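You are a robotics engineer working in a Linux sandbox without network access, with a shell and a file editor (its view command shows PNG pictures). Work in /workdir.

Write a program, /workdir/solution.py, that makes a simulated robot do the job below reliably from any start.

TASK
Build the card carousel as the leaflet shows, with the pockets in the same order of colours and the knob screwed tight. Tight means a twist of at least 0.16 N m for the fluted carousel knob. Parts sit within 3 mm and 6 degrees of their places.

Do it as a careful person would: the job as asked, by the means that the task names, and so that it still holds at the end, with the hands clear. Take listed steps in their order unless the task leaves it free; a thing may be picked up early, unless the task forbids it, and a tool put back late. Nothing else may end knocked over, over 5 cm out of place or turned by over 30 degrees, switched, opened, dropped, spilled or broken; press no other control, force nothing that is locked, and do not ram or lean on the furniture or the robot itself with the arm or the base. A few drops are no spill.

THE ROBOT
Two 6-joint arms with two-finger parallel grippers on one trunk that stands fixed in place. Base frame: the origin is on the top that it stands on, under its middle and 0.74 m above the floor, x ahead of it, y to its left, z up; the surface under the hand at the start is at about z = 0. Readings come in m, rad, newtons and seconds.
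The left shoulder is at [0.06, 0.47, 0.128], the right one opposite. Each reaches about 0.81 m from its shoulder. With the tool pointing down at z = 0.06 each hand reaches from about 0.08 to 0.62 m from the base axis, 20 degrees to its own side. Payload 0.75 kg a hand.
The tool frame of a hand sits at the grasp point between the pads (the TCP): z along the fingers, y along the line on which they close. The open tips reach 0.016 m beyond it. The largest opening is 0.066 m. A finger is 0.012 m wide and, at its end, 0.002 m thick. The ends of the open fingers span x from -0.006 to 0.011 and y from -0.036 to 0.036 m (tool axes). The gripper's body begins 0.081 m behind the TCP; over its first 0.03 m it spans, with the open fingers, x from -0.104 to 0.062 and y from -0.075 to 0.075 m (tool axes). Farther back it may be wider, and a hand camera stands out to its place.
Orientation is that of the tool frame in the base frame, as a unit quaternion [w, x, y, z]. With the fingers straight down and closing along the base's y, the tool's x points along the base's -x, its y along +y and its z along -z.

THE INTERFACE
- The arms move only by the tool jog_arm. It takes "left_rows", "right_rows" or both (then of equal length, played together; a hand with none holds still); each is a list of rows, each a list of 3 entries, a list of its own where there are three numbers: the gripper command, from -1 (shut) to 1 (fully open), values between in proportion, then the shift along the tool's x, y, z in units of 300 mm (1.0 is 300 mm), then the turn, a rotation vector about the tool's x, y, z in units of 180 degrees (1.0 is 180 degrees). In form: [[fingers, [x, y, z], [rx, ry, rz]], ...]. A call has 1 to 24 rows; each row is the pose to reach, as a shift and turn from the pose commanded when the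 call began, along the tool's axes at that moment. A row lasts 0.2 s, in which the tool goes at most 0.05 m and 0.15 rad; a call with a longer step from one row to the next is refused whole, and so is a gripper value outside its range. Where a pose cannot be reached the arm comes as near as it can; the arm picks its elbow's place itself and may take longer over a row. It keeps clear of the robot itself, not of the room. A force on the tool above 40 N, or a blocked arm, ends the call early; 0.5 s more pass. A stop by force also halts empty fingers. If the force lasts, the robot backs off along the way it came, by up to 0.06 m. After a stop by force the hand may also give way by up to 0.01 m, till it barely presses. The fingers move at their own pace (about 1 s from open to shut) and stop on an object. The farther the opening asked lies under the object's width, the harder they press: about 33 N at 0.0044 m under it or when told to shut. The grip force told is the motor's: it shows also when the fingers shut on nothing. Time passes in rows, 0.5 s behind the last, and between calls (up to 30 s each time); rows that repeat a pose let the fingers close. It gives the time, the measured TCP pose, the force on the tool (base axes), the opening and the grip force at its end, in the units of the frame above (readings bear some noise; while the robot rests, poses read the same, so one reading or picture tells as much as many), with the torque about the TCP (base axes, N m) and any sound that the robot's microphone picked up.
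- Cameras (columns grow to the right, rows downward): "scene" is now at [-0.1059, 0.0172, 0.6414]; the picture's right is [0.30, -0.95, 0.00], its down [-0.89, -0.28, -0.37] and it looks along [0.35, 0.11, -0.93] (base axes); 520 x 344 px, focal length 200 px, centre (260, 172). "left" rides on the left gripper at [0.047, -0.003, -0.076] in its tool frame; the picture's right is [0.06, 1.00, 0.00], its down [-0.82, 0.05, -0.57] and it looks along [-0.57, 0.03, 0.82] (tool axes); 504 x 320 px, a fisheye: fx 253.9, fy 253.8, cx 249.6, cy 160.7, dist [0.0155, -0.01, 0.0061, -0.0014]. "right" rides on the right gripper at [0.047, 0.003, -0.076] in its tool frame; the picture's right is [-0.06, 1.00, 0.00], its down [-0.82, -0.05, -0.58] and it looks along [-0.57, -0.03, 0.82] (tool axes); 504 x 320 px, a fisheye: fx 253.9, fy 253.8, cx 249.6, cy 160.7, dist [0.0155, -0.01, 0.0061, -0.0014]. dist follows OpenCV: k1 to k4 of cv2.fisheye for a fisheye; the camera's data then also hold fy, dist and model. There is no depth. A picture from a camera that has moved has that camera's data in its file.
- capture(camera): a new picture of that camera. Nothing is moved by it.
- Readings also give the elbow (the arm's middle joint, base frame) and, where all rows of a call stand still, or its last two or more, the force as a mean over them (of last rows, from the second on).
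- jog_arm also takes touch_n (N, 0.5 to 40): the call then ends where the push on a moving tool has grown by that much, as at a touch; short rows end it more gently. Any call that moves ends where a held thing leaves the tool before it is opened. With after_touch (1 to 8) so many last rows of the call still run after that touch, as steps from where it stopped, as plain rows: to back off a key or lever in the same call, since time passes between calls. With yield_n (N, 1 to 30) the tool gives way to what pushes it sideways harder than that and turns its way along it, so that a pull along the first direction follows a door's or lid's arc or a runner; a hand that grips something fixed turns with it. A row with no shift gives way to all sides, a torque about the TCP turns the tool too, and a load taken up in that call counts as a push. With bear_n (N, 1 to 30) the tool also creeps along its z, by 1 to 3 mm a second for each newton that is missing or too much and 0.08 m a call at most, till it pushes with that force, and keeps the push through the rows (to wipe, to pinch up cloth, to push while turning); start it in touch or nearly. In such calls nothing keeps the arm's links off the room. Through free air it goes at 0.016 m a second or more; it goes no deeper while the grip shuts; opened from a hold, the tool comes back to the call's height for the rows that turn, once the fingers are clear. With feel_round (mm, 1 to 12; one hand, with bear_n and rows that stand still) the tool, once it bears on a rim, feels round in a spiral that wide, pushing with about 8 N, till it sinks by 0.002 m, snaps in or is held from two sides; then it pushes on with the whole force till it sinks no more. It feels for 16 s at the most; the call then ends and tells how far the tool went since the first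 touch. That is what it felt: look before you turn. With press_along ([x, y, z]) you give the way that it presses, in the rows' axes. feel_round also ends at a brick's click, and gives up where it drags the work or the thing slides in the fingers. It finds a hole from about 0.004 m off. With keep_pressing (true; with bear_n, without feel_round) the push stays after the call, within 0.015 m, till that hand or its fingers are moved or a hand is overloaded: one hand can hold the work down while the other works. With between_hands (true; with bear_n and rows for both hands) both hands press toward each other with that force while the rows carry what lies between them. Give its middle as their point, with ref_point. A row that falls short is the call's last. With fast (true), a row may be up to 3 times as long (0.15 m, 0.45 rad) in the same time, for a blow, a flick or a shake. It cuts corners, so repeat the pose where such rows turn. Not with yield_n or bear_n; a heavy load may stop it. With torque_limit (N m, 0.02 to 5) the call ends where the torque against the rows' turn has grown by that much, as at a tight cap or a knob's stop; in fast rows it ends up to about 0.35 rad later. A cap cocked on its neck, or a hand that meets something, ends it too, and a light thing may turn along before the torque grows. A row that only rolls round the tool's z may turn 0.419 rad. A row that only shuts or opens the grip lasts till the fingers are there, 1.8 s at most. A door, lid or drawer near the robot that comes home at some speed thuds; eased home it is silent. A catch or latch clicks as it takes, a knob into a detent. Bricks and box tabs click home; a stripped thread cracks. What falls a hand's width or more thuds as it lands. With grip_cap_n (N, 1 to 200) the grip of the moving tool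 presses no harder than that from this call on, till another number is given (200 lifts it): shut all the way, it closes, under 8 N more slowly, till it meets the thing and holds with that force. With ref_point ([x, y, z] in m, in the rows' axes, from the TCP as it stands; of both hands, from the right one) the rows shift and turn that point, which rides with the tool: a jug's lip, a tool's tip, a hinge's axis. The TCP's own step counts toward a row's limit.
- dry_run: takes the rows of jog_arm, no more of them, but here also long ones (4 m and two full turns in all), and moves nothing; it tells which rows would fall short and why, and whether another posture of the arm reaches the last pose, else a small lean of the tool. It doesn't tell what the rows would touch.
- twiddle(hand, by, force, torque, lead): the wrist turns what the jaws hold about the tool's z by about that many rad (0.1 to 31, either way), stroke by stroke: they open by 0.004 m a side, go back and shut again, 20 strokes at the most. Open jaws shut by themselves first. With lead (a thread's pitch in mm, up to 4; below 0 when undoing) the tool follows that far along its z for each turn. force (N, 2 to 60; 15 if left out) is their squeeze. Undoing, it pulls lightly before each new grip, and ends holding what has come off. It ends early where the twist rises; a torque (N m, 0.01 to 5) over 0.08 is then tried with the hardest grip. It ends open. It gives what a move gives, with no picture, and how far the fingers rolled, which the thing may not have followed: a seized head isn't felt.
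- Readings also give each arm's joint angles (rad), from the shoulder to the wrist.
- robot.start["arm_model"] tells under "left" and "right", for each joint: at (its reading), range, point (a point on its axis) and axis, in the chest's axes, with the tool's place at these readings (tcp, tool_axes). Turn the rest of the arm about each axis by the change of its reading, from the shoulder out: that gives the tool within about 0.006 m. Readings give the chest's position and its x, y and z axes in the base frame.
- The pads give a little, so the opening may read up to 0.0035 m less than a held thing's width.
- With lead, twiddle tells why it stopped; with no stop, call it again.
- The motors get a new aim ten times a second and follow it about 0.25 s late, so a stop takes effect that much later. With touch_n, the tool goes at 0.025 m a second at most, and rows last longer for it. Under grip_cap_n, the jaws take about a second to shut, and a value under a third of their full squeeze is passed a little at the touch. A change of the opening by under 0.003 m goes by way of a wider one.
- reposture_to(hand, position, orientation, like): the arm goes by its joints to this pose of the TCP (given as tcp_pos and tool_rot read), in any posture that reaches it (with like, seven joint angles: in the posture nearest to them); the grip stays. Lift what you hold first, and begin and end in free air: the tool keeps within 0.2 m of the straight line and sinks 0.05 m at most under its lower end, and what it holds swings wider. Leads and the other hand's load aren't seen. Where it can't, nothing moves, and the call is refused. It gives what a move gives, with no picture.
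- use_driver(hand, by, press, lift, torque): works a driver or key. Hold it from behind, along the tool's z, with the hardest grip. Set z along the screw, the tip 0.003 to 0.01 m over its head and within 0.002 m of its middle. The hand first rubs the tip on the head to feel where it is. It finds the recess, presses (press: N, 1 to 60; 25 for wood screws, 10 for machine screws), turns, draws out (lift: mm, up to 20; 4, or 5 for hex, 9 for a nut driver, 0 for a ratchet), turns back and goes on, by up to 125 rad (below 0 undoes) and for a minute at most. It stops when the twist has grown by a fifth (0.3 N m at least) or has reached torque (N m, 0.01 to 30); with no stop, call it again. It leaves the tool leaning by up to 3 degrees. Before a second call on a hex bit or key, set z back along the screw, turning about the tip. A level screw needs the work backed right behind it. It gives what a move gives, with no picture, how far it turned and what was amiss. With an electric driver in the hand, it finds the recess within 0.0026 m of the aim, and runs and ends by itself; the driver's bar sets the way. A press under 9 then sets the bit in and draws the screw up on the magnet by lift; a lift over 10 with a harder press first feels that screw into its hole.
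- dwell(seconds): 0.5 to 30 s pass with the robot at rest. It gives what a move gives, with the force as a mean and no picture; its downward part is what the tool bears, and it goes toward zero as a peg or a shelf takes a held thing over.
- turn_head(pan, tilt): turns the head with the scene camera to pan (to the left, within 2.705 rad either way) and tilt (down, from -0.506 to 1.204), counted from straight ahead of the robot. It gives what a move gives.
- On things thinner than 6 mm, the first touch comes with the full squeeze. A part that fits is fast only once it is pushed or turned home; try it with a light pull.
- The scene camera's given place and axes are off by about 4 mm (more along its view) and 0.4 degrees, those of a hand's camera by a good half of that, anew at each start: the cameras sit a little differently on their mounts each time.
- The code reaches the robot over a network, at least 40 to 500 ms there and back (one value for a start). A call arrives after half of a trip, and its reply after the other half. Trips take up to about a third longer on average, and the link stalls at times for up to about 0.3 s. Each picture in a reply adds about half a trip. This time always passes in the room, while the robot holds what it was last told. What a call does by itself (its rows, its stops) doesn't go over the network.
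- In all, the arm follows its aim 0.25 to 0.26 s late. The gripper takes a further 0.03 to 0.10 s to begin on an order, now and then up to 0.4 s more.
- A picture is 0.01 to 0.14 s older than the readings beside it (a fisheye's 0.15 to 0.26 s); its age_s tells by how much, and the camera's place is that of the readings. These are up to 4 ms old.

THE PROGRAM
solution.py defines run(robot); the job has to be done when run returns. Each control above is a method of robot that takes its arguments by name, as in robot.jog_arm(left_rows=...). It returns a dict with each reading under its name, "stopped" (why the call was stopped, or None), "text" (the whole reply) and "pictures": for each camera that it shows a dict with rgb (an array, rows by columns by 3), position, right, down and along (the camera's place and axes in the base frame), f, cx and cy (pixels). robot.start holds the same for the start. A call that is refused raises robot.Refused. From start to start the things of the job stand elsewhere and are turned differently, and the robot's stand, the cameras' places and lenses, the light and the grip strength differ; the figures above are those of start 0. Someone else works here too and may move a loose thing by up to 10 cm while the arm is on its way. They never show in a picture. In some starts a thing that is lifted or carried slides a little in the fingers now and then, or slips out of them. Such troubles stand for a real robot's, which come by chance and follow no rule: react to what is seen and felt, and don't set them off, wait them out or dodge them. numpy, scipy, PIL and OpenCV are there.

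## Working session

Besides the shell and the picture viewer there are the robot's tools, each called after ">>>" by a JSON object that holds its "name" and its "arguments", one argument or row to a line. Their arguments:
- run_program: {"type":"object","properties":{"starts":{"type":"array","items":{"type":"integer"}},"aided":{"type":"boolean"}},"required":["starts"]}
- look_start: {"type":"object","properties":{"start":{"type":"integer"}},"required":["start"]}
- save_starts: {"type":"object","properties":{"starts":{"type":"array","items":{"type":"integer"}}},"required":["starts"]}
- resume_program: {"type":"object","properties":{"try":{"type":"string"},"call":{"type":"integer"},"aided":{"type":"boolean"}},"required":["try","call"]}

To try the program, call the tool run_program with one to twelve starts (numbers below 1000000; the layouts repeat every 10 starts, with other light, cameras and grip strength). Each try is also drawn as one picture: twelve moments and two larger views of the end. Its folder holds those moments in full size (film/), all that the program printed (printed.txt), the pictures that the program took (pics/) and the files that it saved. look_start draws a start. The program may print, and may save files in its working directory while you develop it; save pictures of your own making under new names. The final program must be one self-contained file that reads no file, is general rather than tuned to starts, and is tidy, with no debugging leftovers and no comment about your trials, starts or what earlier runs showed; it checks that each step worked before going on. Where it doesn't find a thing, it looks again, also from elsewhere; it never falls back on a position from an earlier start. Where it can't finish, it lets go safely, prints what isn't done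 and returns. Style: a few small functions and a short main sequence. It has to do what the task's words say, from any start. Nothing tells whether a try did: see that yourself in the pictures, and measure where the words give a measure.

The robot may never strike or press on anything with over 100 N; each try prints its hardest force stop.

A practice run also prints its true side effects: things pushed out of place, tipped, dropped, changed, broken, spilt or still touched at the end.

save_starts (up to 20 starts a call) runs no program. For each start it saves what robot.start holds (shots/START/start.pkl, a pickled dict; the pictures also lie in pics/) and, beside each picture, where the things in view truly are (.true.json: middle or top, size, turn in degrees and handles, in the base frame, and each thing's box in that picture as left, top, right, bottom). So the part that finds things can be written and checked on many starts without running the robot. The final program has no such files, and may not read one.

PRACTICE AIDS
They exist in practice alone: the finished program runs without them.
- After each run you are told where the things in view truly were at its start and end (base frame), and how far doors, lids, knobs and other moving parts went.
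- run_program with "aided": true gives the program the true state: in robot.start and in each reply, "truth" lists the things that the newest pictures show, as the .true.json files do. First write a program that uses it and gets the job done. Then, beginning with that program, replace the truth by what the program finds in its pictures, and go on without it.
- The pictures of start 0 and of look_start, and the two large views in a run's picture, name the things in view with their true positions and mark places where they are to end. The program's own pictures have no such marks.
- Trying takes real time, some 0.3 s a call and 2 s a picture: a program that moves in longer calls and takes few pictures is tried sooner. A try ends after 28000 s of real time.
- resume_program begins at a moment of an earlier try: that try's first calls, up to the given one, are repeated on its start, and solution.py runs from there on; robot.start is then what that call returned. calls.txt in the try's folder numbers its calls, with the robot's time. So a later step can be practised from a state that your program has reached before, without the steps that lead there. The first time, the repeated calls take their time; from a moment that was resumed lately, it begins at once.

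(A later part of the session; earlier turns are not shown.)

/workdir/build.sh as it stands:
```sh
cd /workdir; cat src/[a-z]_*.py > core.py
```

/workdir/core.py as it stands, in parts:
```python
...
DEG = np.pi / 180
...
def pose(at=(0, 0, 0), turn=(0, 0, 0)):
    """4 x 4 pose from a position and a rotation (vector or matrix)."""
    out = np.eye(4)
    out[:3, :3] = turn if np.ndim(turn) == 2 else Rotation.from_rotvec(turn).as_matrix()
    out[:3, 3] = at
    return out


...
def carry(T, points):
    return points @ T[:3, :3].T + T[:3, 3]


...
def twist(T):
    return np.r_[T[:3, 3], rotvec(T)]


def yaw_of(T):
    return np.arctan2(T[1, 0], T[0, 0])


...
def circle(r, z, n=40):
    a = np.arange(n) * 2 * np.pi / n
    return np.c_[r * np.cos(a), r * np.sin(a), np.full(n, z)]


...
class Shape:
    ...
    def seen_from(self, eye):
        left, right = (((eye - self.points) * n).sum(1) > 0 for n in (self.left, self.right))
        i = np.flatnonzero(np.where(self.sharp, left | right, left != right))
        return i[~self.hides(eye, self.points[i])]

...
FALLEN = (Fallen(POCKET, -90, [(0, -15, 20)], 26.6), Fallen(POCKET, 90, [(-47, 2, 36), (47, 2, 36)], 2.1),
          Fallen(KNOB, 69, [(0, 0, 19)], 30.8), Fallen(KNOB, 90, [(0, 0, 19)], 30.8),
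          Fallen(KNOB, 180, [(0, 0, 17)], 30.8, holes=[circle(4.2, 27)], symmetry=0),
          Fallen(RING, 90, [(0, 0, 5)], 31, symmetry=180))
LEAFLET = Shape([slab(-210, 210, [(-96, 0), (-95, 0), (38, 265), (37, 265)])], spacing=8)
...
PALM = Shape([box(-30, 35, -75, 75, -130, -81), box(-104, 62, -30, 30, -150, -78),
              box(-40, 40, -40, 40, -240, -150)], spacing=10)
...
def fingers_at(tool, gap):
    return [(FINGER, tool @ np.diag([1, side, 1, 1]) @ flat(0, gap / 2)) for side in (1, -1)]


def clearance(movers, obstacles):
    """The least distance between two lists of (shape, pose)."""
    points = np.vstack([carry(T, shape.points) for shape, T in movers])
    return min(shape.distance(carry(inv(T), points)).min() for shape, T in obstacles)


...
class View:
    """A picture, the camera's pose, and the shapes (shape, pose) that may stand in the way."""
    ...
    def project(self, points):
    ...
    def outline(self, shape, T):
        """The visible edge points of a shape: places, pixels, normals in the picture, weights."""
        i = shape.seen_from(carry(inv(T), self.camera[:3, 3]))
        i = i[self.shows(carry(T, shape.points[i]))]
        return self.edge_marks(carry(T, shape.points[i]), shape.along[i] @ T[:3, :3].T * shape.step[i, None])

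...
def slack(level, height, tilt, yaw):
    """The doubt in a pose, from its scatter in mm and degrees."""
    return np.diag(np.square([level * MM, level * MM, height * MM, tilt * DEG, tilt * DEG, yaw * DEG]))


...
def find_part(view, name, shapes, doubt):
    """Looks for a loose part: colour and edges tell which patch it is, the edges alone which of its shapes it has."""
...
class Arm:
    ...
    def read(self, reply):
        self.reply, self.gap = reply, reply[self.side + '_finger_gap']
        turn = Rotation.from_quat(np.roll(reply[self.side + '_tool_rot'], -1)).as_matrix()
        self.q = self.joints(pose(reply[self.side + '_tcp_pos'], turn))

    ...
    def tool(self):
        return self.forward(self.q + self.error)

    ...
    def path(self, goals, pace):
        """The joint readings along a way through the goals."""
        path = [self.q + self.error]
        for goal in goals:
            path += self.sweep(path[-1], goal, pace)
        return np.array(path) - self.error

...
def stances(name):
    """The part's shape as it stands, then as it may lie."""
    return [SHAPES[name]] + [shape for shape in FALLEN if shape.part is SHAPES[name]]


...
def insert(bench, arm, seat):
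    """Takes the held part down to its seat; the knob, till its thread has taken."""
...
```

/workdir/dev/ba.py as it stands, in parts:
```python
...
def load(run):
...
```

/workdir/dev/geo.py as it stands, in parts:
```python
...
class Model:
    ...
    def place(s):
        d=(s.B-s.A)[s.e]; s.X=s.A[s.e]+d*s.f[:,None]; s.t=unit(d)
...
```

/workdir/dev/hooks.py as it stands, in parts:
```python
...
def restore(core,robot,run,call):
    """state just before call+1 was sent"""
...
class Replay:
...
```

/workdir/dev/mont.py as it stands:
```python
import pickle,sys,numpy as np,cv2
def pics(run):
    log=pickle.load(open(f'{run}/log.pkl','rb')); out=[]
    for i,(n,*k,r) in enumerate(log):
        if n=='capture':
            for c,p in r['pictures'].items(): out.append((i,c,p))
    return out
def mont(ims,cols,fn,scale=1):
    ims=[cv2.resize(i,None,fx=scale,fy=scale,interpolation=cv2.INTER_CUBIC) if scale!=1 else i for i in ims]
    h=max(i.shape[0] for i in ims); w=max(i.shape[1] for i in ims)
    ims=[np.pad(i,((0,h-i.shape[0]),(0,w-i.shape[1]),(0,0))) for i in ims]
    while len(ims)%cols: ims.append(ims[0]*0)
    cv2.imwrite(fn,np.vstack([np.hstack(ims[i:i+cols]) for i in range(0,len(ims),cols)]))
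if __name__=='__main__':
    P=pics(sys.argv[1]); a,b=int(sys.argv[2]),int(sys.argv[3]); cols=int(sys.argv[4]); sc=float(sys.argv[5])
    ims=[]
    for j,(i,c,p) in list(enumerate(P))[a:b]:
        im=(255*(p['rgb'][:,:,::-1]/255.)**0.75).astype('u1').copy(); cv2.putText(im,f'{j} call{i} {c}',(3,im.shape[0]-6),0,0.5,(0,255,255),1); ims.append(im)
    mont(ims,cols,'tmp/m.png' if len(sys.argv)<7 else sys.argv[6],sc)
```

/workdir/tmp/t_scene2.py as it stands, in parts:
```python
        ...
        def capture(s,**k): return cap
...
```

View /workdir/tmp/m.png

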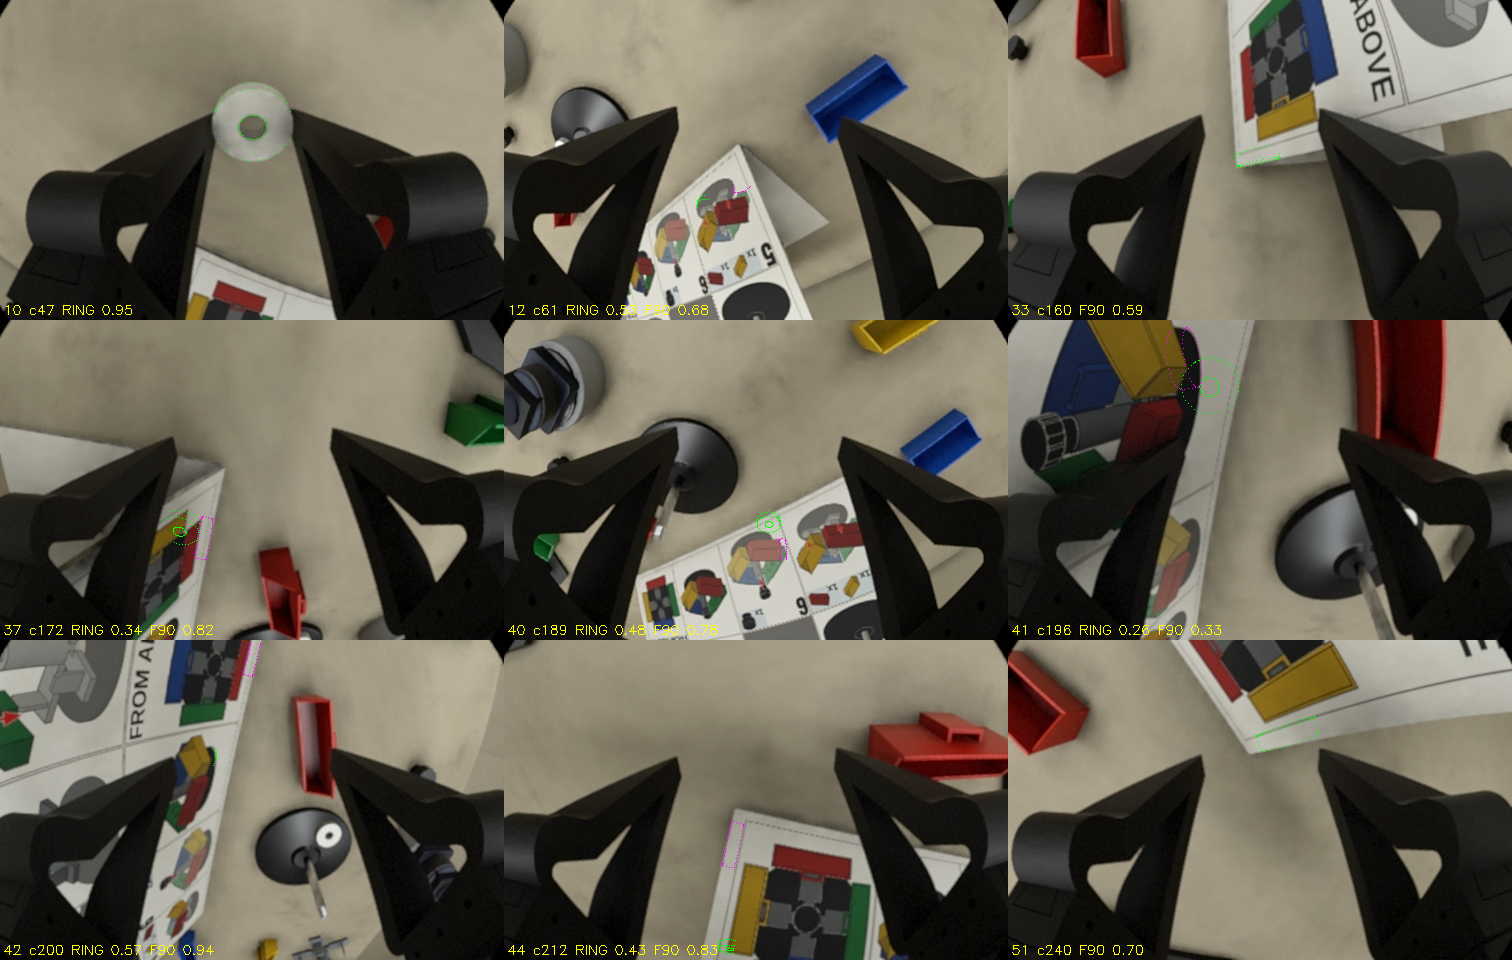

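```bash
cd /workdir && cat dev/hooks.py | head -90; python - <<'P'
import pickle,numpy as np
L=pickle.load(open('runs/051_start133/log.pkl','rb'))
tr=L[0][2]['truth']; tr=tr if isinstance(tr,list) else tr['things']
for t in tr: print({k:t[k] for k in t if k!='box'})
print(L[203][2]['text'][:900])
L=pickle.load(open('runs/051_start132/log.pkl','rb'))
for i,(n,k,r) in enumerate(L[:140]):
    if n=='capture' and i>100:
        tr=r.get('truth',[]); tr=tr if isinstance(tr,list) else tr['things']
        print(i,k,[{k:t[k] for k in t if k!='box'} for t in tr if 'hub' in t['name']])
P
```

```text
"""dev wrapper: logs calls, state snapshots, records fits with overlays"""
import sys,pickle,traceback,time,copy,numpy as np,cv2
from devlib import Logged
BENCH=[]
def snap():
    if not BENCH: return None
    b=BENCH[-1]
    import core
    return copy.deepcopy(dict(fallen={n:core.FALLEN.index(s) for n,s in getattr(b,'shapes',{}).items() if s in core.FALLEN},bench={k:v for k,v in vars(b).items() if k not in('robot','arms','body','shapes','first_view')},
        arms=[{k:v for k,v in vars(a).items() if k not in('robot','reply','limits')} for a in getattr(b,'arms',[])]))
def restore(core,robot,run,call):
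    """state just before call+1 was sent"""
    S=pickle.load(open(run+'/states.pkl','rb'))[call+1]; L=pickle.load(open(run+'/log.pkl','rb'))
    robot.start={**L[0][2],**robot.start}
    b=core.Bench(robot); vars(b).update(S['bench'])
    for a,s in zip(b.arms,S['arms']): vars(a).update({k:v for k,v in s.items() if k!='limits'})
    b.first_view=core.View([r for n,k,r in L if n=='capture' and k['camera']=='scene'][0]['pictures']['scene']); b.first_view.screens=b.body
    for n,i in S.get('fallen',{}).items(): b.shapes[n]=core.FALLEN[i]
    return b
def wrap_run(core,robot,entry=None,out='.'):
    np.set_printoptions(precision=1,suppress=True,linewidth=200)
    states=[None]
    robot=Logged(robot,lambda:states.append(snap())); fits=[]; fit0=core.fit; init0=core.Bench.__init__
    def init(self,r): BENCH.append(self); init0(self,r)
    def fit(view,shape,T,doubt,*a,**k):
        out=fit0(view,shape,T,doubt,*a,**k)
        if 'dist' in view.lens:
            idx=[i for i,(n,kk,r) in enumerate(robot.log) if n=='capture' and any(p is view.lens for p in r['pictures'].values())]
            nm=lambda s:([n for n,v in vars(core).items() if v is s and n.isupper()]+['F%d'%s.angle if hasattr(s,'angle') else 'ALL'])[0]
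            fits.append(dict(call=idx[-1] if idx else 0,shape=nm(shape),prior=T[len(T)//2],doubt=doubt,args=(a,k),T=out[0],share=out[1],camera=view.camera,
                 screens=[(nm(s),P) for s,P in view.screens],pixels=view.outline(shape,out[0])[1]))
        return out
    core.fit=fit; core.Bench.__init__=init
    import io; buf=io.StringIO(); core.note=lambda *a: print(*a,file=buf); core.print=lambda *a:(print(*a),print(*a,file=buf))  # redirect
    try: (entry or core.run)(robot)
    except Exception: print(traceback.format_exc()[-1500:])
    finally:
        core.fit=fit0; core.Bench.__init__=init0
        open(out+'/notes.txt','w').write(buf.getvalue())
        if out=='.': robot.save(); pickle.dump(fits,open('fits.pkl','wb'))
        pickle.dump(states+[snap()],open(out+'/states.pkl','wb'))
class Replay:
    def __init__(s,run,upto=10**9):
        s.L=pickle.load(open(run+'/log.pkl','rb'))[:upto+1]; s.start=s.L[0][2]; s.i=0; s.Refused=KeyError
    def __getattr__(s,n):
        def f(**k):
            s.i+=1; assert s.L[s.i][0]==n,(s.i,n); return s.L[s.i][2]
        return f
{'name': 'carousel foot', 'centre': [0.186, 0.058, 0.057], 'size': [0.132, 0.132, 0.114], 'yaw': -10.0, 'tilt': 0, 'foot_top_z': [0.0, 0.114]}
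{'name': 'white thrust ring', 'centre': [0.204, -0.337, 0.004], 'size': [0.032, 0.032, 0.009], 'yaw': -40.0, 'tilt': 0, 'foot_top_z': [0.0, 0.009]}
{'name': 'grey carousel hub', 'centre': [0.064, 0.304, 0.035], 'size': [0.128, 0.128, 0.07], 'yaw': -61.0, 'tilt': 0, 'foot_top_z': [0.0, 0.07]}
{'name': 'red card pocket', 'centre': [0.202, -0.136, 0.025], 'size': [0.096, 0.034, 0.05], 'yaw': 105.0, 'tilt': 0, 'foot_top_z': [0.0, 0.05]}
{'name': 'yellow card pocket', 'centre': [0.191, 0.298, 0.025], 'size': [0.096, 0.034, 0.05], 'yaw': -92.0, 'tilt': 0, 'foot_top_z': [0.0, 0.05]}
{'name': 'blue card pocket', 'centre': [0.348, 0.278, 0.025], 'size': [0.096, 0.034, 0.05], 'yaw': -90.0, 'tilt': 0, 'foot_top_z': [0.0, 0.05]}
{'name': 'green card pocket', 'centre': [0.057, -0.328, 0.025], 'size': [0.096, 0.034, 0.05], 'yaw': -167.0, 'tilt': 0, 'foot_top_z': [0.0, 0.05]}
{'name': 'fluted carousel knob', 'centre': [0.05, -0.117, 0.014], 'size': [0.032, 0.032, 0.027], 'yaw': -1.0, 'tilt': 0, 'foot_top_z': [0.0, 0.027]}
t: 510.0
left_tcp_pos: [0.3326, 0.4715, 0.2596]
left_tool_rot: [0.022, 0.006, 1.0, 0.017]
left_wrist_force: [0.9, 0.2, 0.3]
left_torque: [-0.03, 0.07, 0.02]
left_finger_gap: 0.0657
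left_gripper_force: 0.1
left_joint angles: [0.021, -0.311, 0.0, 1.791, -0.037, 1.62, 0.007]
left_elbow: [0.0249, 0.471, 0.432]
right_tcp_pos: [0.2766, -0.25, 0.0852]
right_tool_rot: [0.065, 0.745, -0.664, -0.005]
right_wrist_force: [-2.3, -1.8, -6.6]
right_torque: [0.28, -0.27, 0.0]
right_finger_gap: 0.066
right_gripper_force: 0.1
right_joint angles: [0.791, 0.037, 0.0, 2.03, 0.003, 1.206, -0.895]
right_elbow: [0.1101, -0.4199, 0.426]
right joints allow a turn about the tool's z of: [3.84, -2.094]
chest position: [0.0, 0.0002, 0.1282]
chest axes: [[1.0, 0.0, 0.0], [0.0, 1.0, 0.0], [0.0, 0.0, 1.0]]
head pan, tilt: [0.0, 1.201]
stops so far: 1, the hardest at 40 N
stopped in row 13 (right hand): the force on the
101 {'camera': 'left'} [{'name': 'grey carousel hub', 'centre': [0.063, 0.257, 0.035], 'size': [0.128, 0.128, 0.07], 'yaw': 176.0, 'tilt': 0, 'foot_top_z': [0.0, 0.07]}]
103 {'camera': 'left'} [{'name': 'grey carousel hub', 'centre': [0.063, 0.257, 0.035], 'size': [0.128, 0.128, 0.07], 'yaw': 176.0, 'tilt': 0, 'foot_top_z': [0.0, 0.07]}]
105 {'camera': 'left'} [{'name': 'grey carousel hub', 'centre': [0.063, 0.257, 0.035], 'size': [0.128, 0.128, 0.07], 'yaw': 176.0, 'tilt': 0, 'foot_top_z': [0.0, 0.07]}]
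110 {'camera': 'left'} [{'name': 'grey carousel hub', 'centre': [0.062, 0.248, 0.065], 'size': [0.128, 0.128, 0.07], 'yaw': 176.0, 'tilt': 0, 'foot_top_z': [0.029, 0.1]}]
119 {'camera': 'scene'} [{'name': 'grey carousel hub', 'centre': [-0.04, 0.128, 0.033], 'size': [0.128, 0.128, 0.07], 'yaw': -62.0, 'tilt': 133, 'foot_top_z': [-0.058, 0.123]}]
124 {'camera': 'left'} [{'name': 'grey carousel hub', 'centre': [-0.04, 0.128, 0.033], 'size': [0.128, 0.128, 0.07], 'yaw': -62.0, 'tilt': 133, 'foot_top_z': [-0.058, 0.123]}]
128 {'camera': 'left'} [{'name': 'grey carousel hub', 'centre': [-0.04, 0.128, 0.033], 'size': [0.128, 0.128, 0.07], 'yaw': -62.0, 'tilt': 133, 'foot_top_z': [-0.058, 0.123]}]
133 {'camera': 'left'} [{'name': 'grey carousel hub', 'centre': [-0.04, 0.128, 0.033], 'size': [0.128, 0.128, 0.07], 'yaw': -62.0, 'tilt': 133, 'foot_top_z': [-0.058, 0.123]}]
137 {'camera': 'left'} [{'name': 'grey carousel hub', 'centre': [-0.04, 0.128, 0.033], 'size': [0.128, 0.128, 0.07], 'yaw': -62.0, 'tilt': 133, 'foot_top_z': [-0.058, 0.123]}]
```

```bash
cd /workdir && python dev/show.py runs/051_start132 c118,124,130,136,142,148 3 1 0,0,504,320 x
```

```text
353 pictures
```

View /workdir/tmp/m.png

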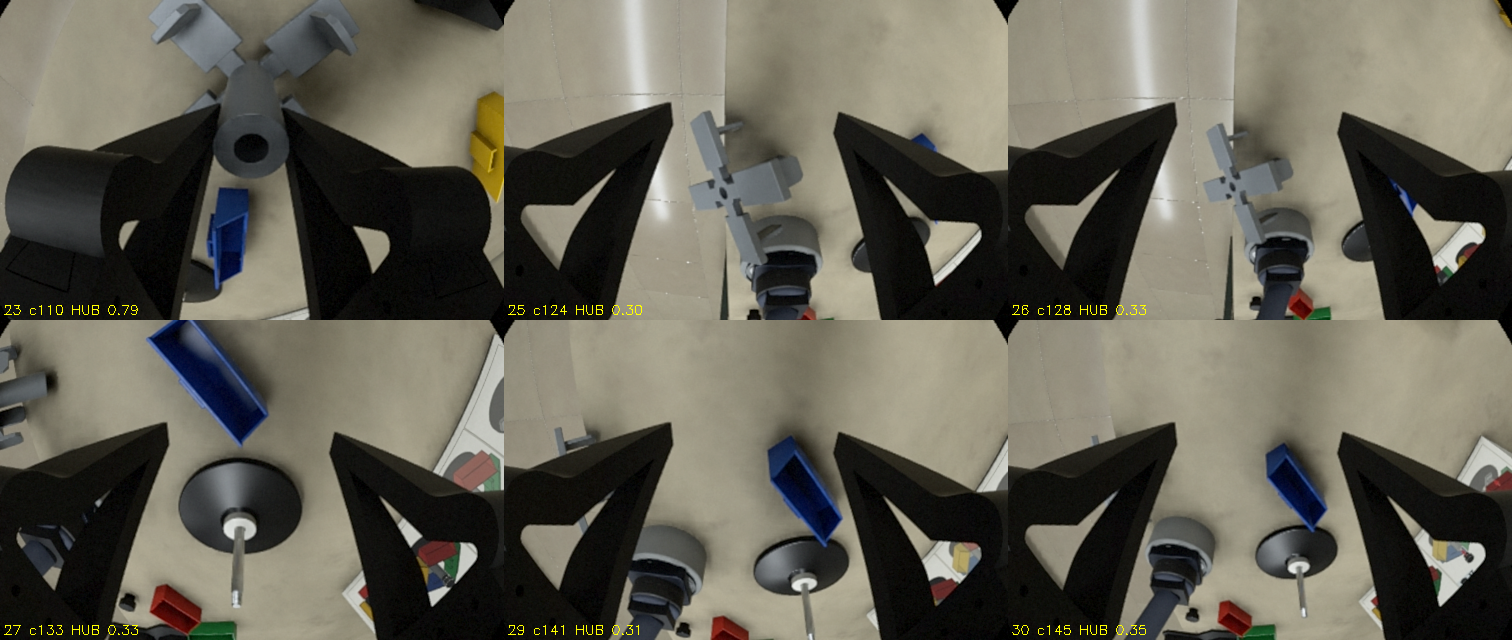

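```bash
cd /workdir && sh build.sh && cat > tmp/t_stop.py <<'P'
import sys; sys.path[:0]=['/workdir/dev','/workdir']
import core,hooks,pickle,numpy as np,cv2
from core import *
np.set_printoptions(precision=3,suppress=True)
run='runs/051_start133'
R=hooks.Replay(run); b=hooks.restore(core,R,run,203)
a=b.arms[1]; a.read(R.L[203][2])
print('tool',a.tool[:3,3],'err',a.error/DEG)
for n,T in b.places.items(): print(n,T[:3,3],round(yaw_of(T)/DEG),'finger',round(clearance(fingers_at(a.tool,.066),[(b.shapes[n],T)]),3),'palm',round(clearance([(PALM,a.tool)],[(b.shapes[n],T)]),3))
v=b.first_view
im=cv2.resize(v.lens['rgb'][:,:,::-1],None,fx=3,fy=3,interpolation=cv2.INTER_CUBIC)
for p in v.project(carry(b.places['leaflet'],LEAFLET.points)): cv2.circle(im,tuple(((p+.5)*3).astype(int).tolist()),1,(0,0,255),-1)
cv2.imwrite('tmp/m.png',im)
P
python tmp/t_stop.py
```

```text
tool [ 0.302 -0.247  0.087] err [-2.479 -1.273  0.87  -0.579 -7.076  4.269]
leaflet [ 0.441 -0.054  0.   ] -88 finger 0.042 palm 0.052
foot [0.179 0.016 0.   ] 0 finger 0.167 palm 0.155
red [ 0.203 -0.131  0.   ] -75 finger 0.063 palm 0.097
yellow [0.191 0.304 0.   ] 86 finger 0.462 palm 0.388
green [ 0.059 -0.324  0.   ] 15 finger 0.134 palm 0.125
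blue [0.349 0.284 0.   ] 89 finger 0.455 palm 0.379
hub [0.064 0.31  0.   ] 28 finger 0.486 palm 0.432
ring [ 0.301 -0.198  0.   ] 0 finger 0.047 palm 0.132
knob [ 0.05  -0.112  0.   ] 0 finger 0.201 palm 0.19
```

View /workdir/tmp/m.png

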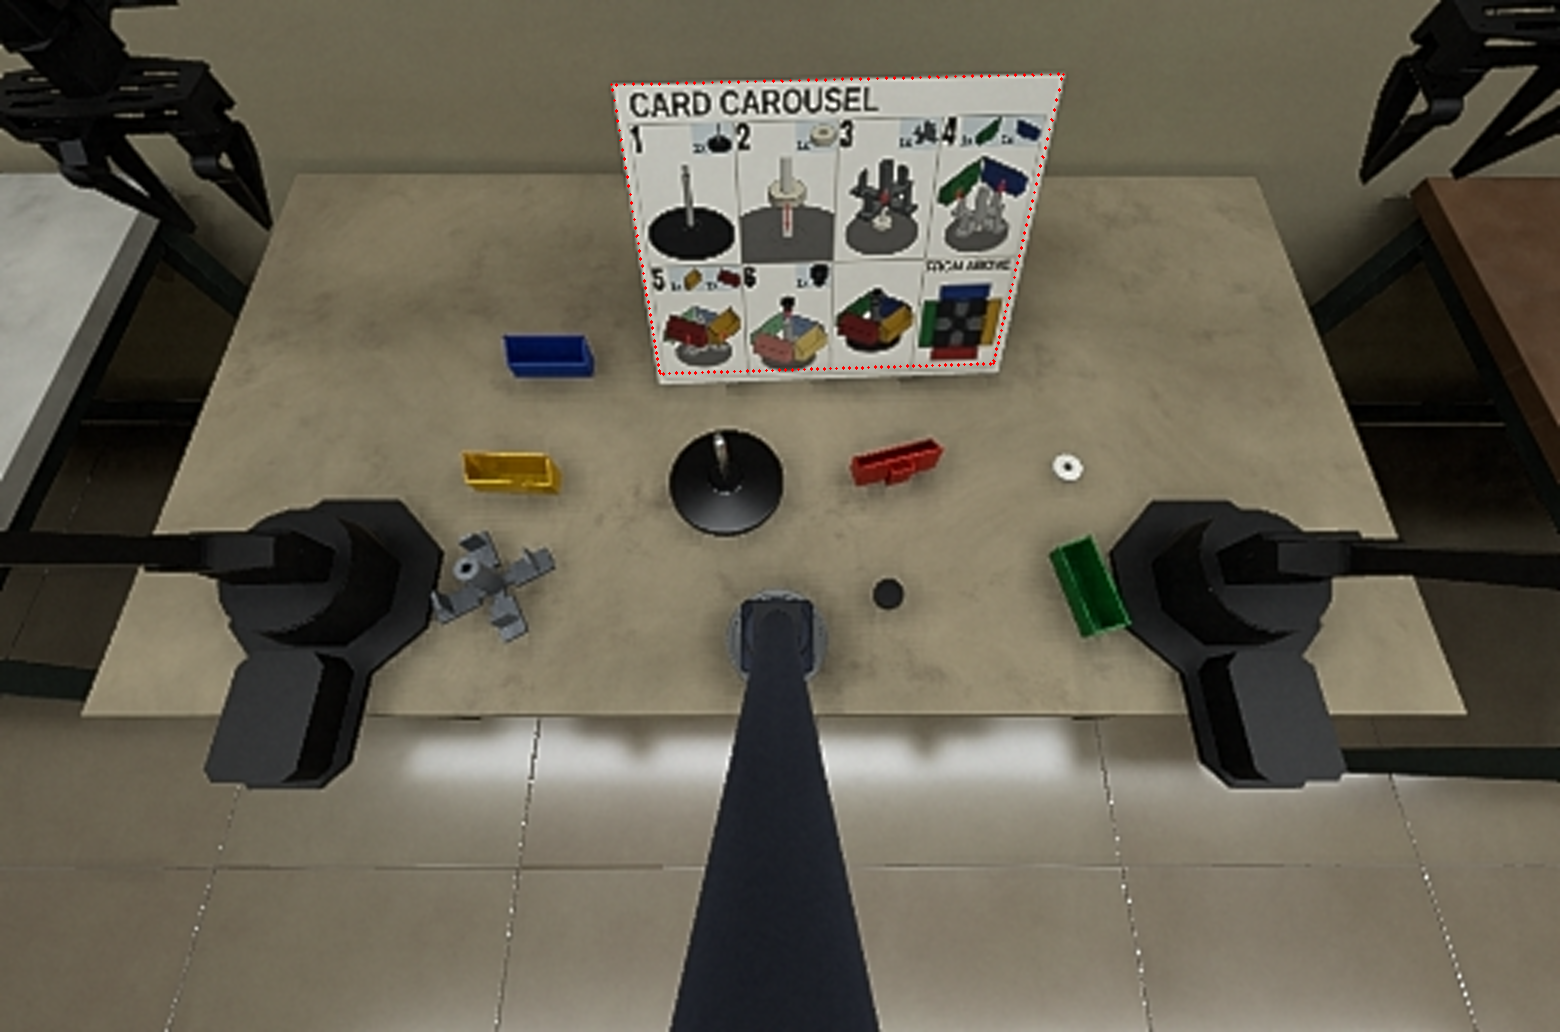

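```bash
cd /workdir && sed -n 200,207p runs/051_start133/calls.txt | cut -c1-200; cat > solution.py <<'P'
import sys; sys.path[:0]=['/workdir/dev','/workdir']
import pickle,numpy as np
from core import *
def run(robot):
    np.set_printoptions(precision=3,suppress=True)
    L=pickle.load(open('/workdir/runs/051_start133/log.pkl','rb'))
    rows=L[203][1]['right_rows']; last=np.eye(4)
    print(robot.start['t'],robot.start['right_tcp_pos'])
    for i,(g,s,r) in enumerate(rows):
        T=pose(np.array(s)*0.3,np.array(r)*np.pi); d=twist(inv(last)@T); last=T
        o=robot.jog_arm(right_rows=[[g,(d[:3]/0.3).tolist(),(d[3:]/np.pi).tolist()]])
        print(i,o['right_tcp_pos'],o['right_wrist_force'],o['right_torque'],o['stopped'])
        if i>=8: robot.capture(camera='right')
        if o['stopped']: break
    robot.capture(camera='scene')
P
```

```text
200 502.4 s capture
201 505.1 s dry_run
202 506.6 s jog_arm
203 510.0 s jog_arm
204 511.0 s reposture_to
205 516.6 s jog_arm
206 519.1 s jog_arm
207 519.4 s capture
```

>>> {"name": "resume_program", "arguments": {
  "try": "051_start133",
  "call": 202,
  "aided": true
}}

```text
start 133: the program ran to its end; ended at 526 s after 23 calls; force stops 0; side effects: none; picture: runs/052_start133/film.png
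truly, at the start (base frame, m): carousel foot middle [0.186, 0.058, 0.057], turned -10.0 degrees; white thrust ring middle [0.204, -0.337, 0.004], turned -40.0 degrees; grey carousel hub middle [0.064, 0.304, 0.035], turned -61.0 degrees; red card pocket middle [0.202, -0.136, 0.025], turned 105.0 degrees; yellow card pocket middle [0.191, 0.298, 0.025], turned -92.0 degrees; blue card pocket middle [0.348, 0.278, 0.025], turned -90.0 degrees; green card pocket middle [0.057, -0.328, 0.025], turned -167.0 degrees; fluted carousel knob middle [0.05, -0.117, 0.014], turned -1.0 degrees
truly, at the end (base frame, m): carousel foot middle [0.179, 0.011, 0.057], turned -9.0 degrees; white thrust ring middle [0.161, -0.027, 0.019], turned -9.0 degrees; grey carousel hub middle [0.064, 0.304, 0.035], turned -61.0 degrees; red card pocket middle [0.202, -0.136, 0.025], turned 105.0 degrees; yellow card pocket middle [0.191, 0.298, 0.025], turned -92.0 degrees; blue card pocket middle [0.348, 0.278, 0.025], turned -90.0 degrees; green card pocket middle [0.057, -0.328, 0.025], turned -167.0 degrees; fluted carousel knob middle [0.05, -0.117, 0.014], turned -1.0 degrees; leaflet middle [0.398, -0.057, 0.133], turned -94.0 degrees
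506.6 [0.2772, -0.1656, 0.1751]
0 [0.2773, -0.166, 0.1911] [-0.8, 0.7, -8.0] [0.26, -0.33, -0.05] None
1 [0.2774, -0.1662, 0.2083] [-0.8, 0.4, -7.1] [0.31, -0.28, -0.02] None
2 [0.2794, -0.1866, 0.2099] [8.1, 11.4, 5.0] [-0.26, 0.3, -0.07] None
3 [0.28, -0.2061, 0.2097] [8.0, 11.1, 5.2] [-0.24, 0.32, 0.0] None
4 [0.2797, -0.2266, 0.2081] [8.2, 9.6, 5.1] [-0.27, 0.27, -0.04] None
5 [0.2766, -0.2466, 0.2086] [7.9, 9.0, 4.4] [-0.17, 0.32, -0.03] None
6 [0.2763, -0.2487, 0.1885] [0.4, 0.9, 6.1] [-0.22, 0.26, -0.02] None
7 [0.277, -0.2476, 0.1634] [0.8, 1.1, 5.5] [-0.16, 0.24, -0.07] None
8 [0.2767, -0.2479, 0.1396] [0.1, 0.3, 5.1] [-0.18, 0.24, -0.04] None
9 [0.2774, -0.2482, 0.1159] [0.8, 2.2, 5.2] [-0.18, 0.28, -0.04] None
10 [0.2788, -0.2487, 0.0964] [-0.5, 3.2, 8.1] [-0.08, 0.05, -0.02] None
11 [0.2795, -0.2487, 0.0736] [-1.3, 0.9, 15.8] [-0.29, -0.28, -0.04] None
12 [0.2783, -0.2496, 0.0684] [-1.6, 2.8, 8.3] [-0.31, 0.1, 0.03] None
13 [0.2781, -0.2498, 0.068] [-1.9, 1.4, 7.0] [-0.28, 0.14, 0.01] None
14 [0.2782, -0.2499, 0.0674] [2.9, 3.7, 1.1] [-0.25, 0.12, 0.02] None
```

```bash
cd /workdir && ls runs/052_start133/pics | tail -12; python - <<'P'
import sys,glob,cv2; sys.path.insert(0,'dev')
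from mont import mont
f=sorted(glob.glob('runs/052_start133/pics/*right.png'))[-6:]+sorted(glob.glob('runs/052_start133/film/*.png'))[-3:]
mont([cv2.resize(cv2.imread(x),(504,320)) for x in f],3,'tmp/m.png')
P
```

```text
258_right.json
258_right.png
260_right.json
260_right.png
262_right.json
262_right.png
264_right.json
264_right.png
266_right.json
266_right.png
267_scene.json
267_scene.png
```

View /workdir/tmp/m.png

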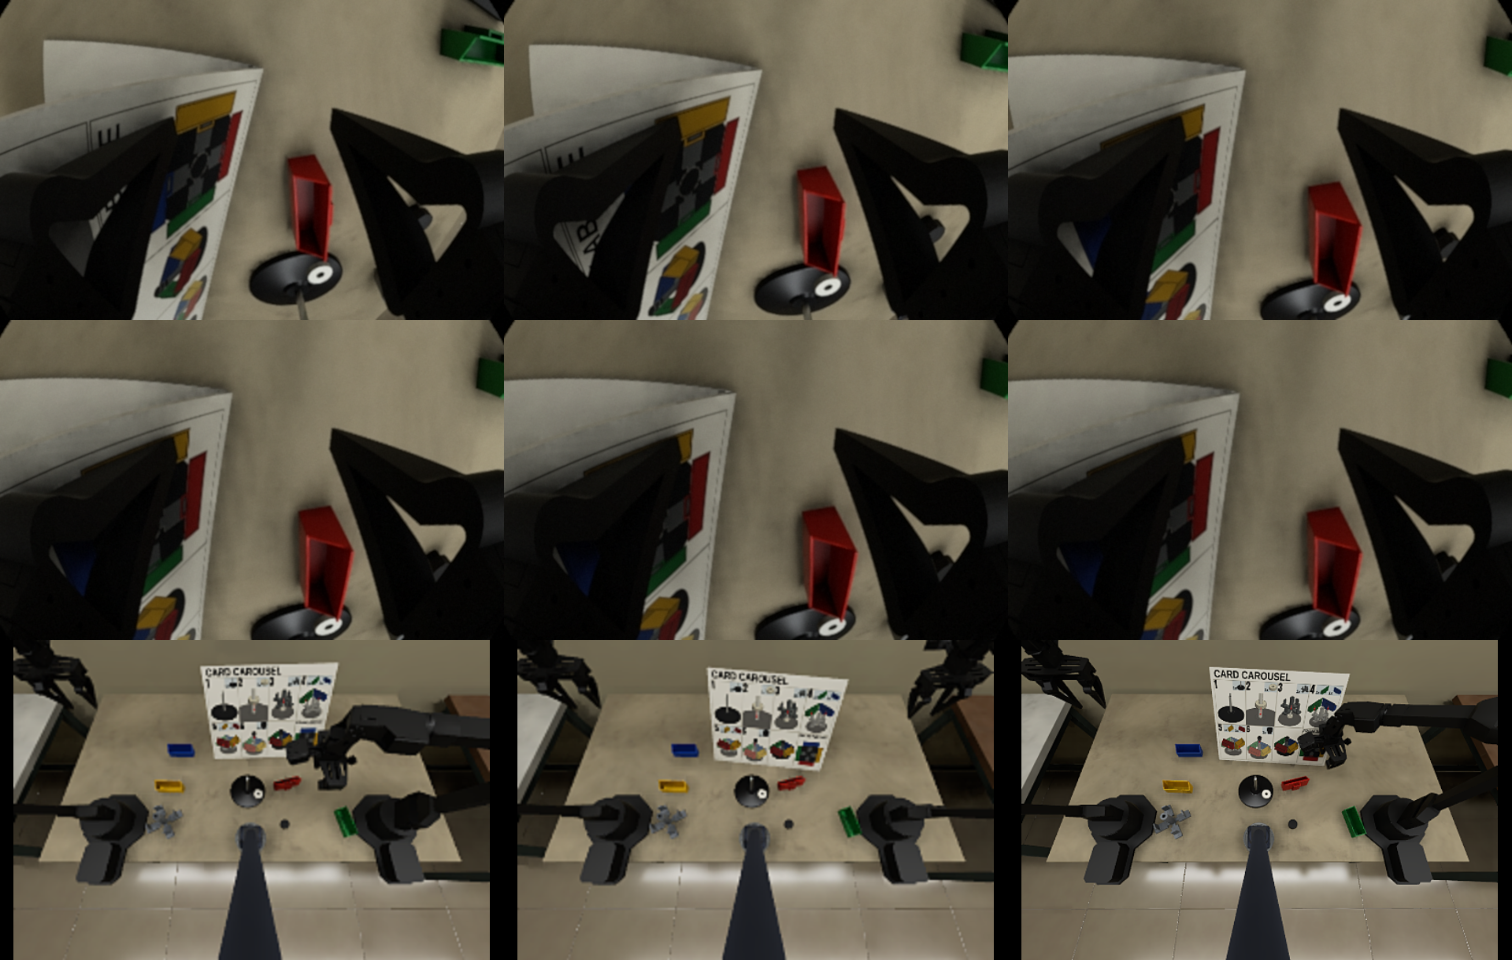

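```bash
cd /workdir && cat > tmp/t_finds.py <<'P'
"""replays look_at pictures of stress runs through find_part; compares with the truth"""
import sys; sys.path[:0]=['/workdir/dev','/workdir']
import core,hooks,pickle,numpy as np,glob,re
from core import *
core.note=lambda *a:None
np.set_printoptions(precision=3,suppress=True)
cases=[]
for run in sorted(glob.glob('runs/051_*'))+['runs/049_start113']:
    L=pickle.load(open(run+'/log.pkl','rb')); F=pickle.load(open(run+'/fits.pkl','rb')); S=pickle.load(open(run+'/states.pkl','rb'))
    calls=sorted({f['call'] for f in F if abs(f['doubt'][2,2]-(5e-3)**2)<1e-9 and abs(f['doubt'][3,3]-(3*DEG)**2)<1e-9})
    for c in calls:
        f=[f for f in F if f['call']==c][0]
        st=S[c]; P=st['bench']['places']
        scr=[(n,T) for n,T in f['screens']]
        shown=[T for n,T in scr]
        name=[n for n in P if not any(np.allclose(P[n],T) for T in shown)]
        if len(name)!=1: continue
        tr=L[c][2].get('truth',[]); tr=tr if isinstance(tr,list) else tr['things']
        key={'ring':'ring','hub':'hub','knob':'knob','foot':'foot'}.get(name[0],name[0]+' card')
        t=[t for t in tr if key in t['name']]
        cases.append(dict(run=run,call=c,name=name[0],picture=list(L[c][2]['pictures'].values())[0],camera=f['camera'],screens=scr,truth=t[0] if t else None,spot=P[name[0]][:2,3]))
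pickle.dump(cases,open('tmp/finds.pkl','wb'))
from collections import Counter
print(Counter((c['run'][-3:],c['name']) for c in cases))
P
python tmp/t_finds.py; cat > tmp/t_finds2.py <<'P'
import sys; sys.path[:0]=['/workdir/dev','/workdir']
import core,pickle,numpy as np
from core import *
from multiprocessing import Pool
core.note=lambda *a:None
np.set_printoptions(precision=3,suppress=True)
C=pickle.load(open('tmp/finds.pkl','rb'))
seen={}; sel=[]
for c in C:
    k=(c['run'],c['name'],tuple((c['camera'][:3,3]*50).round()))
    if k not in seen: seen[k]=1; sel.append(c)
def shape(n): return getattr(core,n) if hasattr(core,n) else [s for s in FALLEN if 'F%d'%s.angle==n][0]
def one(c):
    v=View(c['picture'],c['camera']); v.screens=[(shape(n),T) for n,T in c['screens']]
    f=find_part(v,c['name'],stances(c['name']),slack(20,5,3,10))
    if not f: return None
    d=norm(f.place[:2,3]-c['truth']['centre'][:2]) if c['truth'] else 9
    n=len(f.shape.seen_from(carry(inv(f.place),v.camera[:3,3])))
    lf=[T for n_,T in c['screens'] if n_=='LEAFLET'][0]
    return (d<0.07,c['run'][-3:],c['call'],c['name'],getattr(f.shape,'angle',0),round(f.share,2),round(f.score,2),'vis',round(len(v.outline(f.shape,f.place)[0])/n,2),'off',round(norm(f.place[:2,3]-c['spot']),3),f.place[:2,3],'leaf',carry(inv(lf),f.place[:3,3])[:2])
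with Pool(2) as p: R=p.map(one,sel)
print(len(sel),'views')
for r in sorted([r for r in R if r],key=lambda r:(r[0],r[3])): print(*r)
P
timeout 550 python tmp/t_finds2.py
```

```text
Counter({('132', 'hub'): 308, ('137', 'ring'): 280, ('133', 'ring'): 79, ('130', 'green'): 3, ('131', 'blue'): 3, ('113', 'ring'): 3, ('131', 'green'): 2, ('134', 'ring'): 2, ('134', 'green'): 2, ('135', 'yellow'): 2, ('130', 'ring'): 1, ('130', 'hub'): 1, ('130', 'yellow'): 1, ('130', 'red'): 1, ('130', 'knob'): 1, ('131', 'yellow'): 1, ('131', 'red'): 1, ('134', 'hub'): 1, ('134', 'yellow'): 1, ('134', 'red'): 1, ('134', 'knob'): 1, ('135', 'ring'): 1, ('135', 'hub'): 1, ('135', 'green'): 1, ('135', 'blue'): 1, ('135', 'red'): 1, ('135', 'knob'): 1, ('136', 'ring'): 1, ('136', 'hub'): 1, ('136', 'green'): 1, ('136', 'knob'): 1, ('138', 'hub'): 1, ('138', 'green'): 1, ('138', 'yellow'): 1, ('138', 'knob'): 1, ('139', 'blue'): 1, ('139', 'yellow'): 1})
225 views
False 133 65 ring 90 0.72 0.55 vis 1.0 off 0.064 [0.316 0.076] leaf [-0.135 -0.12 ]
False 133 82 ring 90 0.9 0.51 vis 1.0 off 0.079 [0.324 0.139] leaf [-0.198 -0.11 ]
False 133 150 ring 90 0.84 0.42 vis 1.0 off 0.291 [ 0.356 -0.279] leaf [ 0.222 -0.093]
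False 133 155 ring 90 0.9 0.48 vis 1.0 off 0.002 [ 0.357 -0.277] leaf [ 0.219 -0.092]
False 133 172 ring 90 0.82 0.53 vis 1.0 off 0.058 [ 0.32  -0.199] leaf [ 0.14  -0.126]
False 133 182 ring 0 0.74 0.33 vis 0.54 off 0.268 [0.235 0.055] leaf [-0.117 -0.202]
False 133 189 ring 90 0.66 0.32 vis 1.0 off 0.285 [ 0.336 -0.212] leaf [ 0.154 -0.111]
False 133 200 ring 90 0.94 0.72 vis 0.82 off 0.162 [ 0.301 -0.198] leaf [ 0.139 -0.145]
False 133 212 ring 90 0.83 0.38 vis 1.0 off 0.036 [ 0.326 -0.264] leaf [ 0.205 -0.122]
False 133 220 ring 90 0.73 0.33 vis 1.0 off 0.009 [ 0.321 -0.256] leaf [ 0.197 -0.127]
False 133 259 ring 90 0.79 0.6 vis 1.0 off 0.077 [0.32  0.089] leaf [-0.147 -0.116]
False 133 276 ring 90 0.86 0.44 vis 1.0 off 0.042 [0.326 0.155] leaf [-0.213 -0.108]
False 133 323 ring 90 0.64 0.37 vis 0.7 off 0.084 [ 0.352 -0.229] leaf [ 0.172 -0.095]
False 133 327 ring 90 0.8 0.41 vis 1.0 off 0.013 [ 0.34  -0.232] leaf [ 0.174 -0.108]
False 133 350 ring 90 0.84 0.51 vis 1.0 off 0.215 [0.336 0.061] leaf [-0.12  -0.101]
False 133 357 ring 90 0.9 0.38 vis 0.94 off 0.092 [0.341 0.153] leaf [-0.211 -0.093]
False 133 365 ring 90 0.86 0.46 vis 1.0 off 0.042 [0.326 0.154] leaf [-0.212 -0.108]
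False 133 392 ring 90 0.75 0.51 vis 1.0 off 0.069 [ 0.331 -0.158] leaf [ 0.099 -0.114]
False 133 401 ring 90 0.85 0.49 vis 1.0 off 0.218 [0.335 0.061] leaf [-0.119 -0.102]
False 133 408 ring 90 0.91 0.37 vis 0.96 off 0.092 [0.338 0.153] leaf [-0.211 -0.095]
False 133 460 ring 90 0.76 0.31 vis 1.0 off 0.22 [ 0.329 -0.252] leaf [ 0.194 -0.119]
False 133 465 ring 90 0.9 0.44 vis 0.66 off 0.029 [ 0.356 -0.242] leaf [ 0.184 -0.092]
False 133 537 ring 90 0.88 0.46 vis 1.0 off 0.006 [ 0.337 -0.232] leaf [ 0.174 -0.11 ]
False 137 45 ring 90 0.91 0.47 vis 1.0 off 0.248 [ 0.339 -0.242] leaf [ 0.21  -0.098]
False 137 54 ring 90 0.89 0.53 vis 1.0 off 0.001 [ 0.339 -0.242] leaf [ 0.21  -0.098]
False 137 102 ring 90 0.63 0.35 vis 1.0 off 0.063 [ 0.338 -0.172] leaf [ 0.14  -0.104]
False 137 111 ring 90 0.74 0.59 vis 0.87 off 0.029 [ 0.341 -0.201] leaf [ 0.169 -0.099]
False 137 130 ring 90 0.73 0.53 vis 1.0 off 0.064 [ 0.334 -0.148] leaf [ 0.117 -0.109]
False 137 135 ring 90 0.84 0.35 vis 0.63 off 0.083 [ 0.344 -0.23 ] leaf [ 0.198 -0.093]
False 137 143 ring 90 0.84 0.66 vis 1.0 off 0.057 [ 0.333 -0.174] leaf [ 0.143 -0.109]
False 137 196 ring 90 0.55 0.31 vis 1.0 off 0.104 [0.364 0.098] leaf [-0.13  -0.097]
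False 137 204 ring 90 0.88 0.53 vis 1.0 off 0.128 [ 0.348 -0.029] leaf [-0.003 -0.104]
False 137 220 ring 90 0.88 0.33 vis 1.0 off 0.39 [0.205 0.22 ] leaf [-0.241 -0.264]
False 137 240 ring 90 0.61 0.31 vis 1.0 off 0.489 [ 0.49  -0.432] leaf [0.389 0.067]
False 137 274 ring 90 0.77 0.32 vis 1.0 off 0.207 [ 0.294 -0.111] leaf [ 0.083 -0.151]
False 137 319 ring 0 0.62 0.39 vis 1.0 off 0.147 [0.117 0.196] leaf [-0.21 -0.35]
False 137 323 ring 90 1.0 0.48 vis 0.5 off 0.504 [ 0.221 -0.298] leaf [ 0.274 -0.211]
False 137 355 ring 90 0.76 0.35 vis 0.91 off 0.431 [ 0.219 -0.26 ] leaf [ 0.237 -0.216]
False 137 397 ring 0 0.63 0.35 vis 1.0 off 0.19 [0.129 0.181] leaf [-0.197 -0.337]
False 137 765 ring 90 0.85 0.56 vis 1.0 off 0.331 [ 0.327 -0.22 ] leaf [ 0.189 -0.111]
False 137 952 ring 90 0.64 0.38 vis 0.79 off 0.132 [-0.117  0.231] leaf [-0.229 -0.586]
False 137 993 ring 90 0.6 0.31 vis 0.82 off 0.059 [ 0.337 -0.224] leaf [ 0.192 -0.1  ]
False 137 1540 ring 90 0.82 0.49 vis 0.82 off 0.164 [ 0.338 -0.226] leaf [ 0.194 -0.1  ]
False 113 8 ring 90 0.85 0.44 vis 1.0 off 0.003 [ 0.153 -0.075] leaf [ 0.009 -0.279]
False 113 41 ring 90 0.9 0.39 vis 1.0 off 0.001 [ 0.127 -0.165] leaf [ 0.097 -0.309]
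True 131 252 blue 90 0.83 0.72 vis 1.0 off 0.002 [ 0.192 -0.226] leaf [-0.141 -0.392]
True 131 287 blue 0 0.82 0.6 vis 1.0 off 0.008 [ 0.179 -0.186] leaf [-0.102 -0.377]
True 135 287 blue 0 0.82 0.78 vis 1.0 off 0.007 [0.171 0.169] leaf [-0.271 -0.263]
True 139 211 blue 0 0.83 0.76 vis 1.0 off 0.01 [ 0.142 -0.232] leaf [ 0.173 -0.313]
True 130 232 green -90 0.73 0.71 vis 1.0 off 0.009 [ 0.206 -0.202] leaf [ 0.244 -0.294]
True 131 155 green -90 0.92 0.86 vis 1.0 off 0.01 [0.242 0.385] leaf [ 0.472 -0.411]
True 131 191 green 0 0.87 0.73 vis 1.0 off 0.003 [0.173 0.315] leaf [ 0.398 -0.346]
True 134 303 green 90 0.88 0.82 vis 1.0 off 0.015 [ 0.157 -0.26 ] leaf [ 0.312 -0.28 ]
True 135 223 green 0 0.84 0.77 vis 1.0 off 0.01 [ 0.089 -0.08 ] leaf [-0.023 -0.346]
True 136 247 green 0 0.8 0.54 vis 1.0 off 0.005 [ 0.193 -0.249] leaf [ 0.225 -0.268]
True 138 175 green 0 0.86 0.57 vis 1.0 off 0.013 [0.277 0.321] leaf [ 0.301 -0.502]
True 130 143 hub 0 0.92 0.69 vis 1.0 off 0.007 [0.059 0.255] leaf [-0.219 -0.421]
True 134 228 hub 0 0.89 0.7 vis 1.0 off 0.007 [0.108 0.252] leaf [-0.181 -0.423]
True 135 120 hub 0 0.83 0.63 vis 1.0 off 0.004 [-0.     0.151] leaf [-0.255 -0.434]
True 136 144 hub 0 0.95 0.75 vis 1.0 off 0.008 [0.037 0.244] leaf [-0.284 -0.361]
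True 138 102 hub 0 0.92 0.78 vis 1.0 off 0.005 [ 0.192 -0.25 ] leaf [-0.258 -0.357]
True 130 550 knob 0 0.86 0.56 vis 1.0 off 0.005 [ 0.048 -0.227] leaf [ 0.261 -0.453]
True 134 593 knob 0 0.88 0.59 vis 1.0 off 0.009 [-0.005 -0.221] leaf [ 0.304 -0.446]
True 135 558 knob 0 0.89 0.61 vis 1.0 off 0.008 [ 0.046 -0.169] leaf [ 0.066 -0.39 ]
True 136 467 knob 0 0.86 0.58 vis 1.0 off 0.005 [ 0.025 -0.254] leaf [ 0.209 -0.436]
True 138 416 knob 0 0.88 0.57 vis 1.0 off 0.006 [0.013 0.163] leaf [ 0.172 -0.223]
True 130 470 red 0 0.9 0.87 vis 1.0 off 0.007 [ 0.074 -0.084] leaf [ 0.12  -0.421]
True 131 417 red 0 0.81 0.78 vis 1.0 off 0.004 [0.223 0.241] leaf [ 0.327 -0.4  ]
True 134 519 red 0 0.88 0.85 vis 1.0 off 0.009 [ 0.304 -0.081] leaf [ 0.109 -0.168]
True 135 464 red 0 0.79 0.66 vis 1.0 off 0.012 [ 0.15  -0.172] leaf [ 0.07  -0.286]
True 130 63 ring 0 0.91 0.65 vis 1.0 off 0.001 [ 0.2   -0.102] leaf [ 0.144 -0.295]
True 133 143 ring 0 0.9 0.31 vis 0.83 off 0.231 [ 0.156 -0.068] leaf [ 0.003 -0.285]
True 134 72 ring 0 0.9 0.59 vis 1.0 off 0.006 [0.311 0.081] leaf [-0.052 -0.192]
True 135 39 ring 0 0.89 0.59 vis 1.0 off 0.014 [ 0.241 -0.135] leaf [ 0.033 -0.195]
True 136 61 ring 0 0.89 0.6 vis 1.0 off 0.01 [-0.018 -0.173] leaf [ 0.123 -0.469]
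True 130 409 yellow 0 0.8 0.75 vis 1.0 off 0.004 [0.194 0.242] leaf [-0.2   -0.286]
True 131 352 yellow 0 0.91 0.87 vis 1.0 off 0.007 [ 0.205 -0.259] leaf [-0.173 -0.407]
True 134 449 yellow 0 0.81 0.75 vis 1.0 off 0.001 [0.236 0.164] leaf [-0.119 -0.281]
True 135 355 yellow -90 0.92 0.82 vis 1.0 off 0.011 [0.248 0.304] leaf [-0.406 -0.185]
True 135 389 yellow 0 0.71 0.67 vis 1.0 off 0.007 [0.24  0.299] leaf [-0.401 -0.193]
True 138 292 yellow 0 0.93 0.83 vis 1.0 off 0.011 [-0.019 -0.224] leaf [-0.21 -0.15]
True 139 276 yellow 0 0.95 0.86 vis 1.0 off 0.01 [0.243 0.289] leaf [-0.356 -0.259]
```

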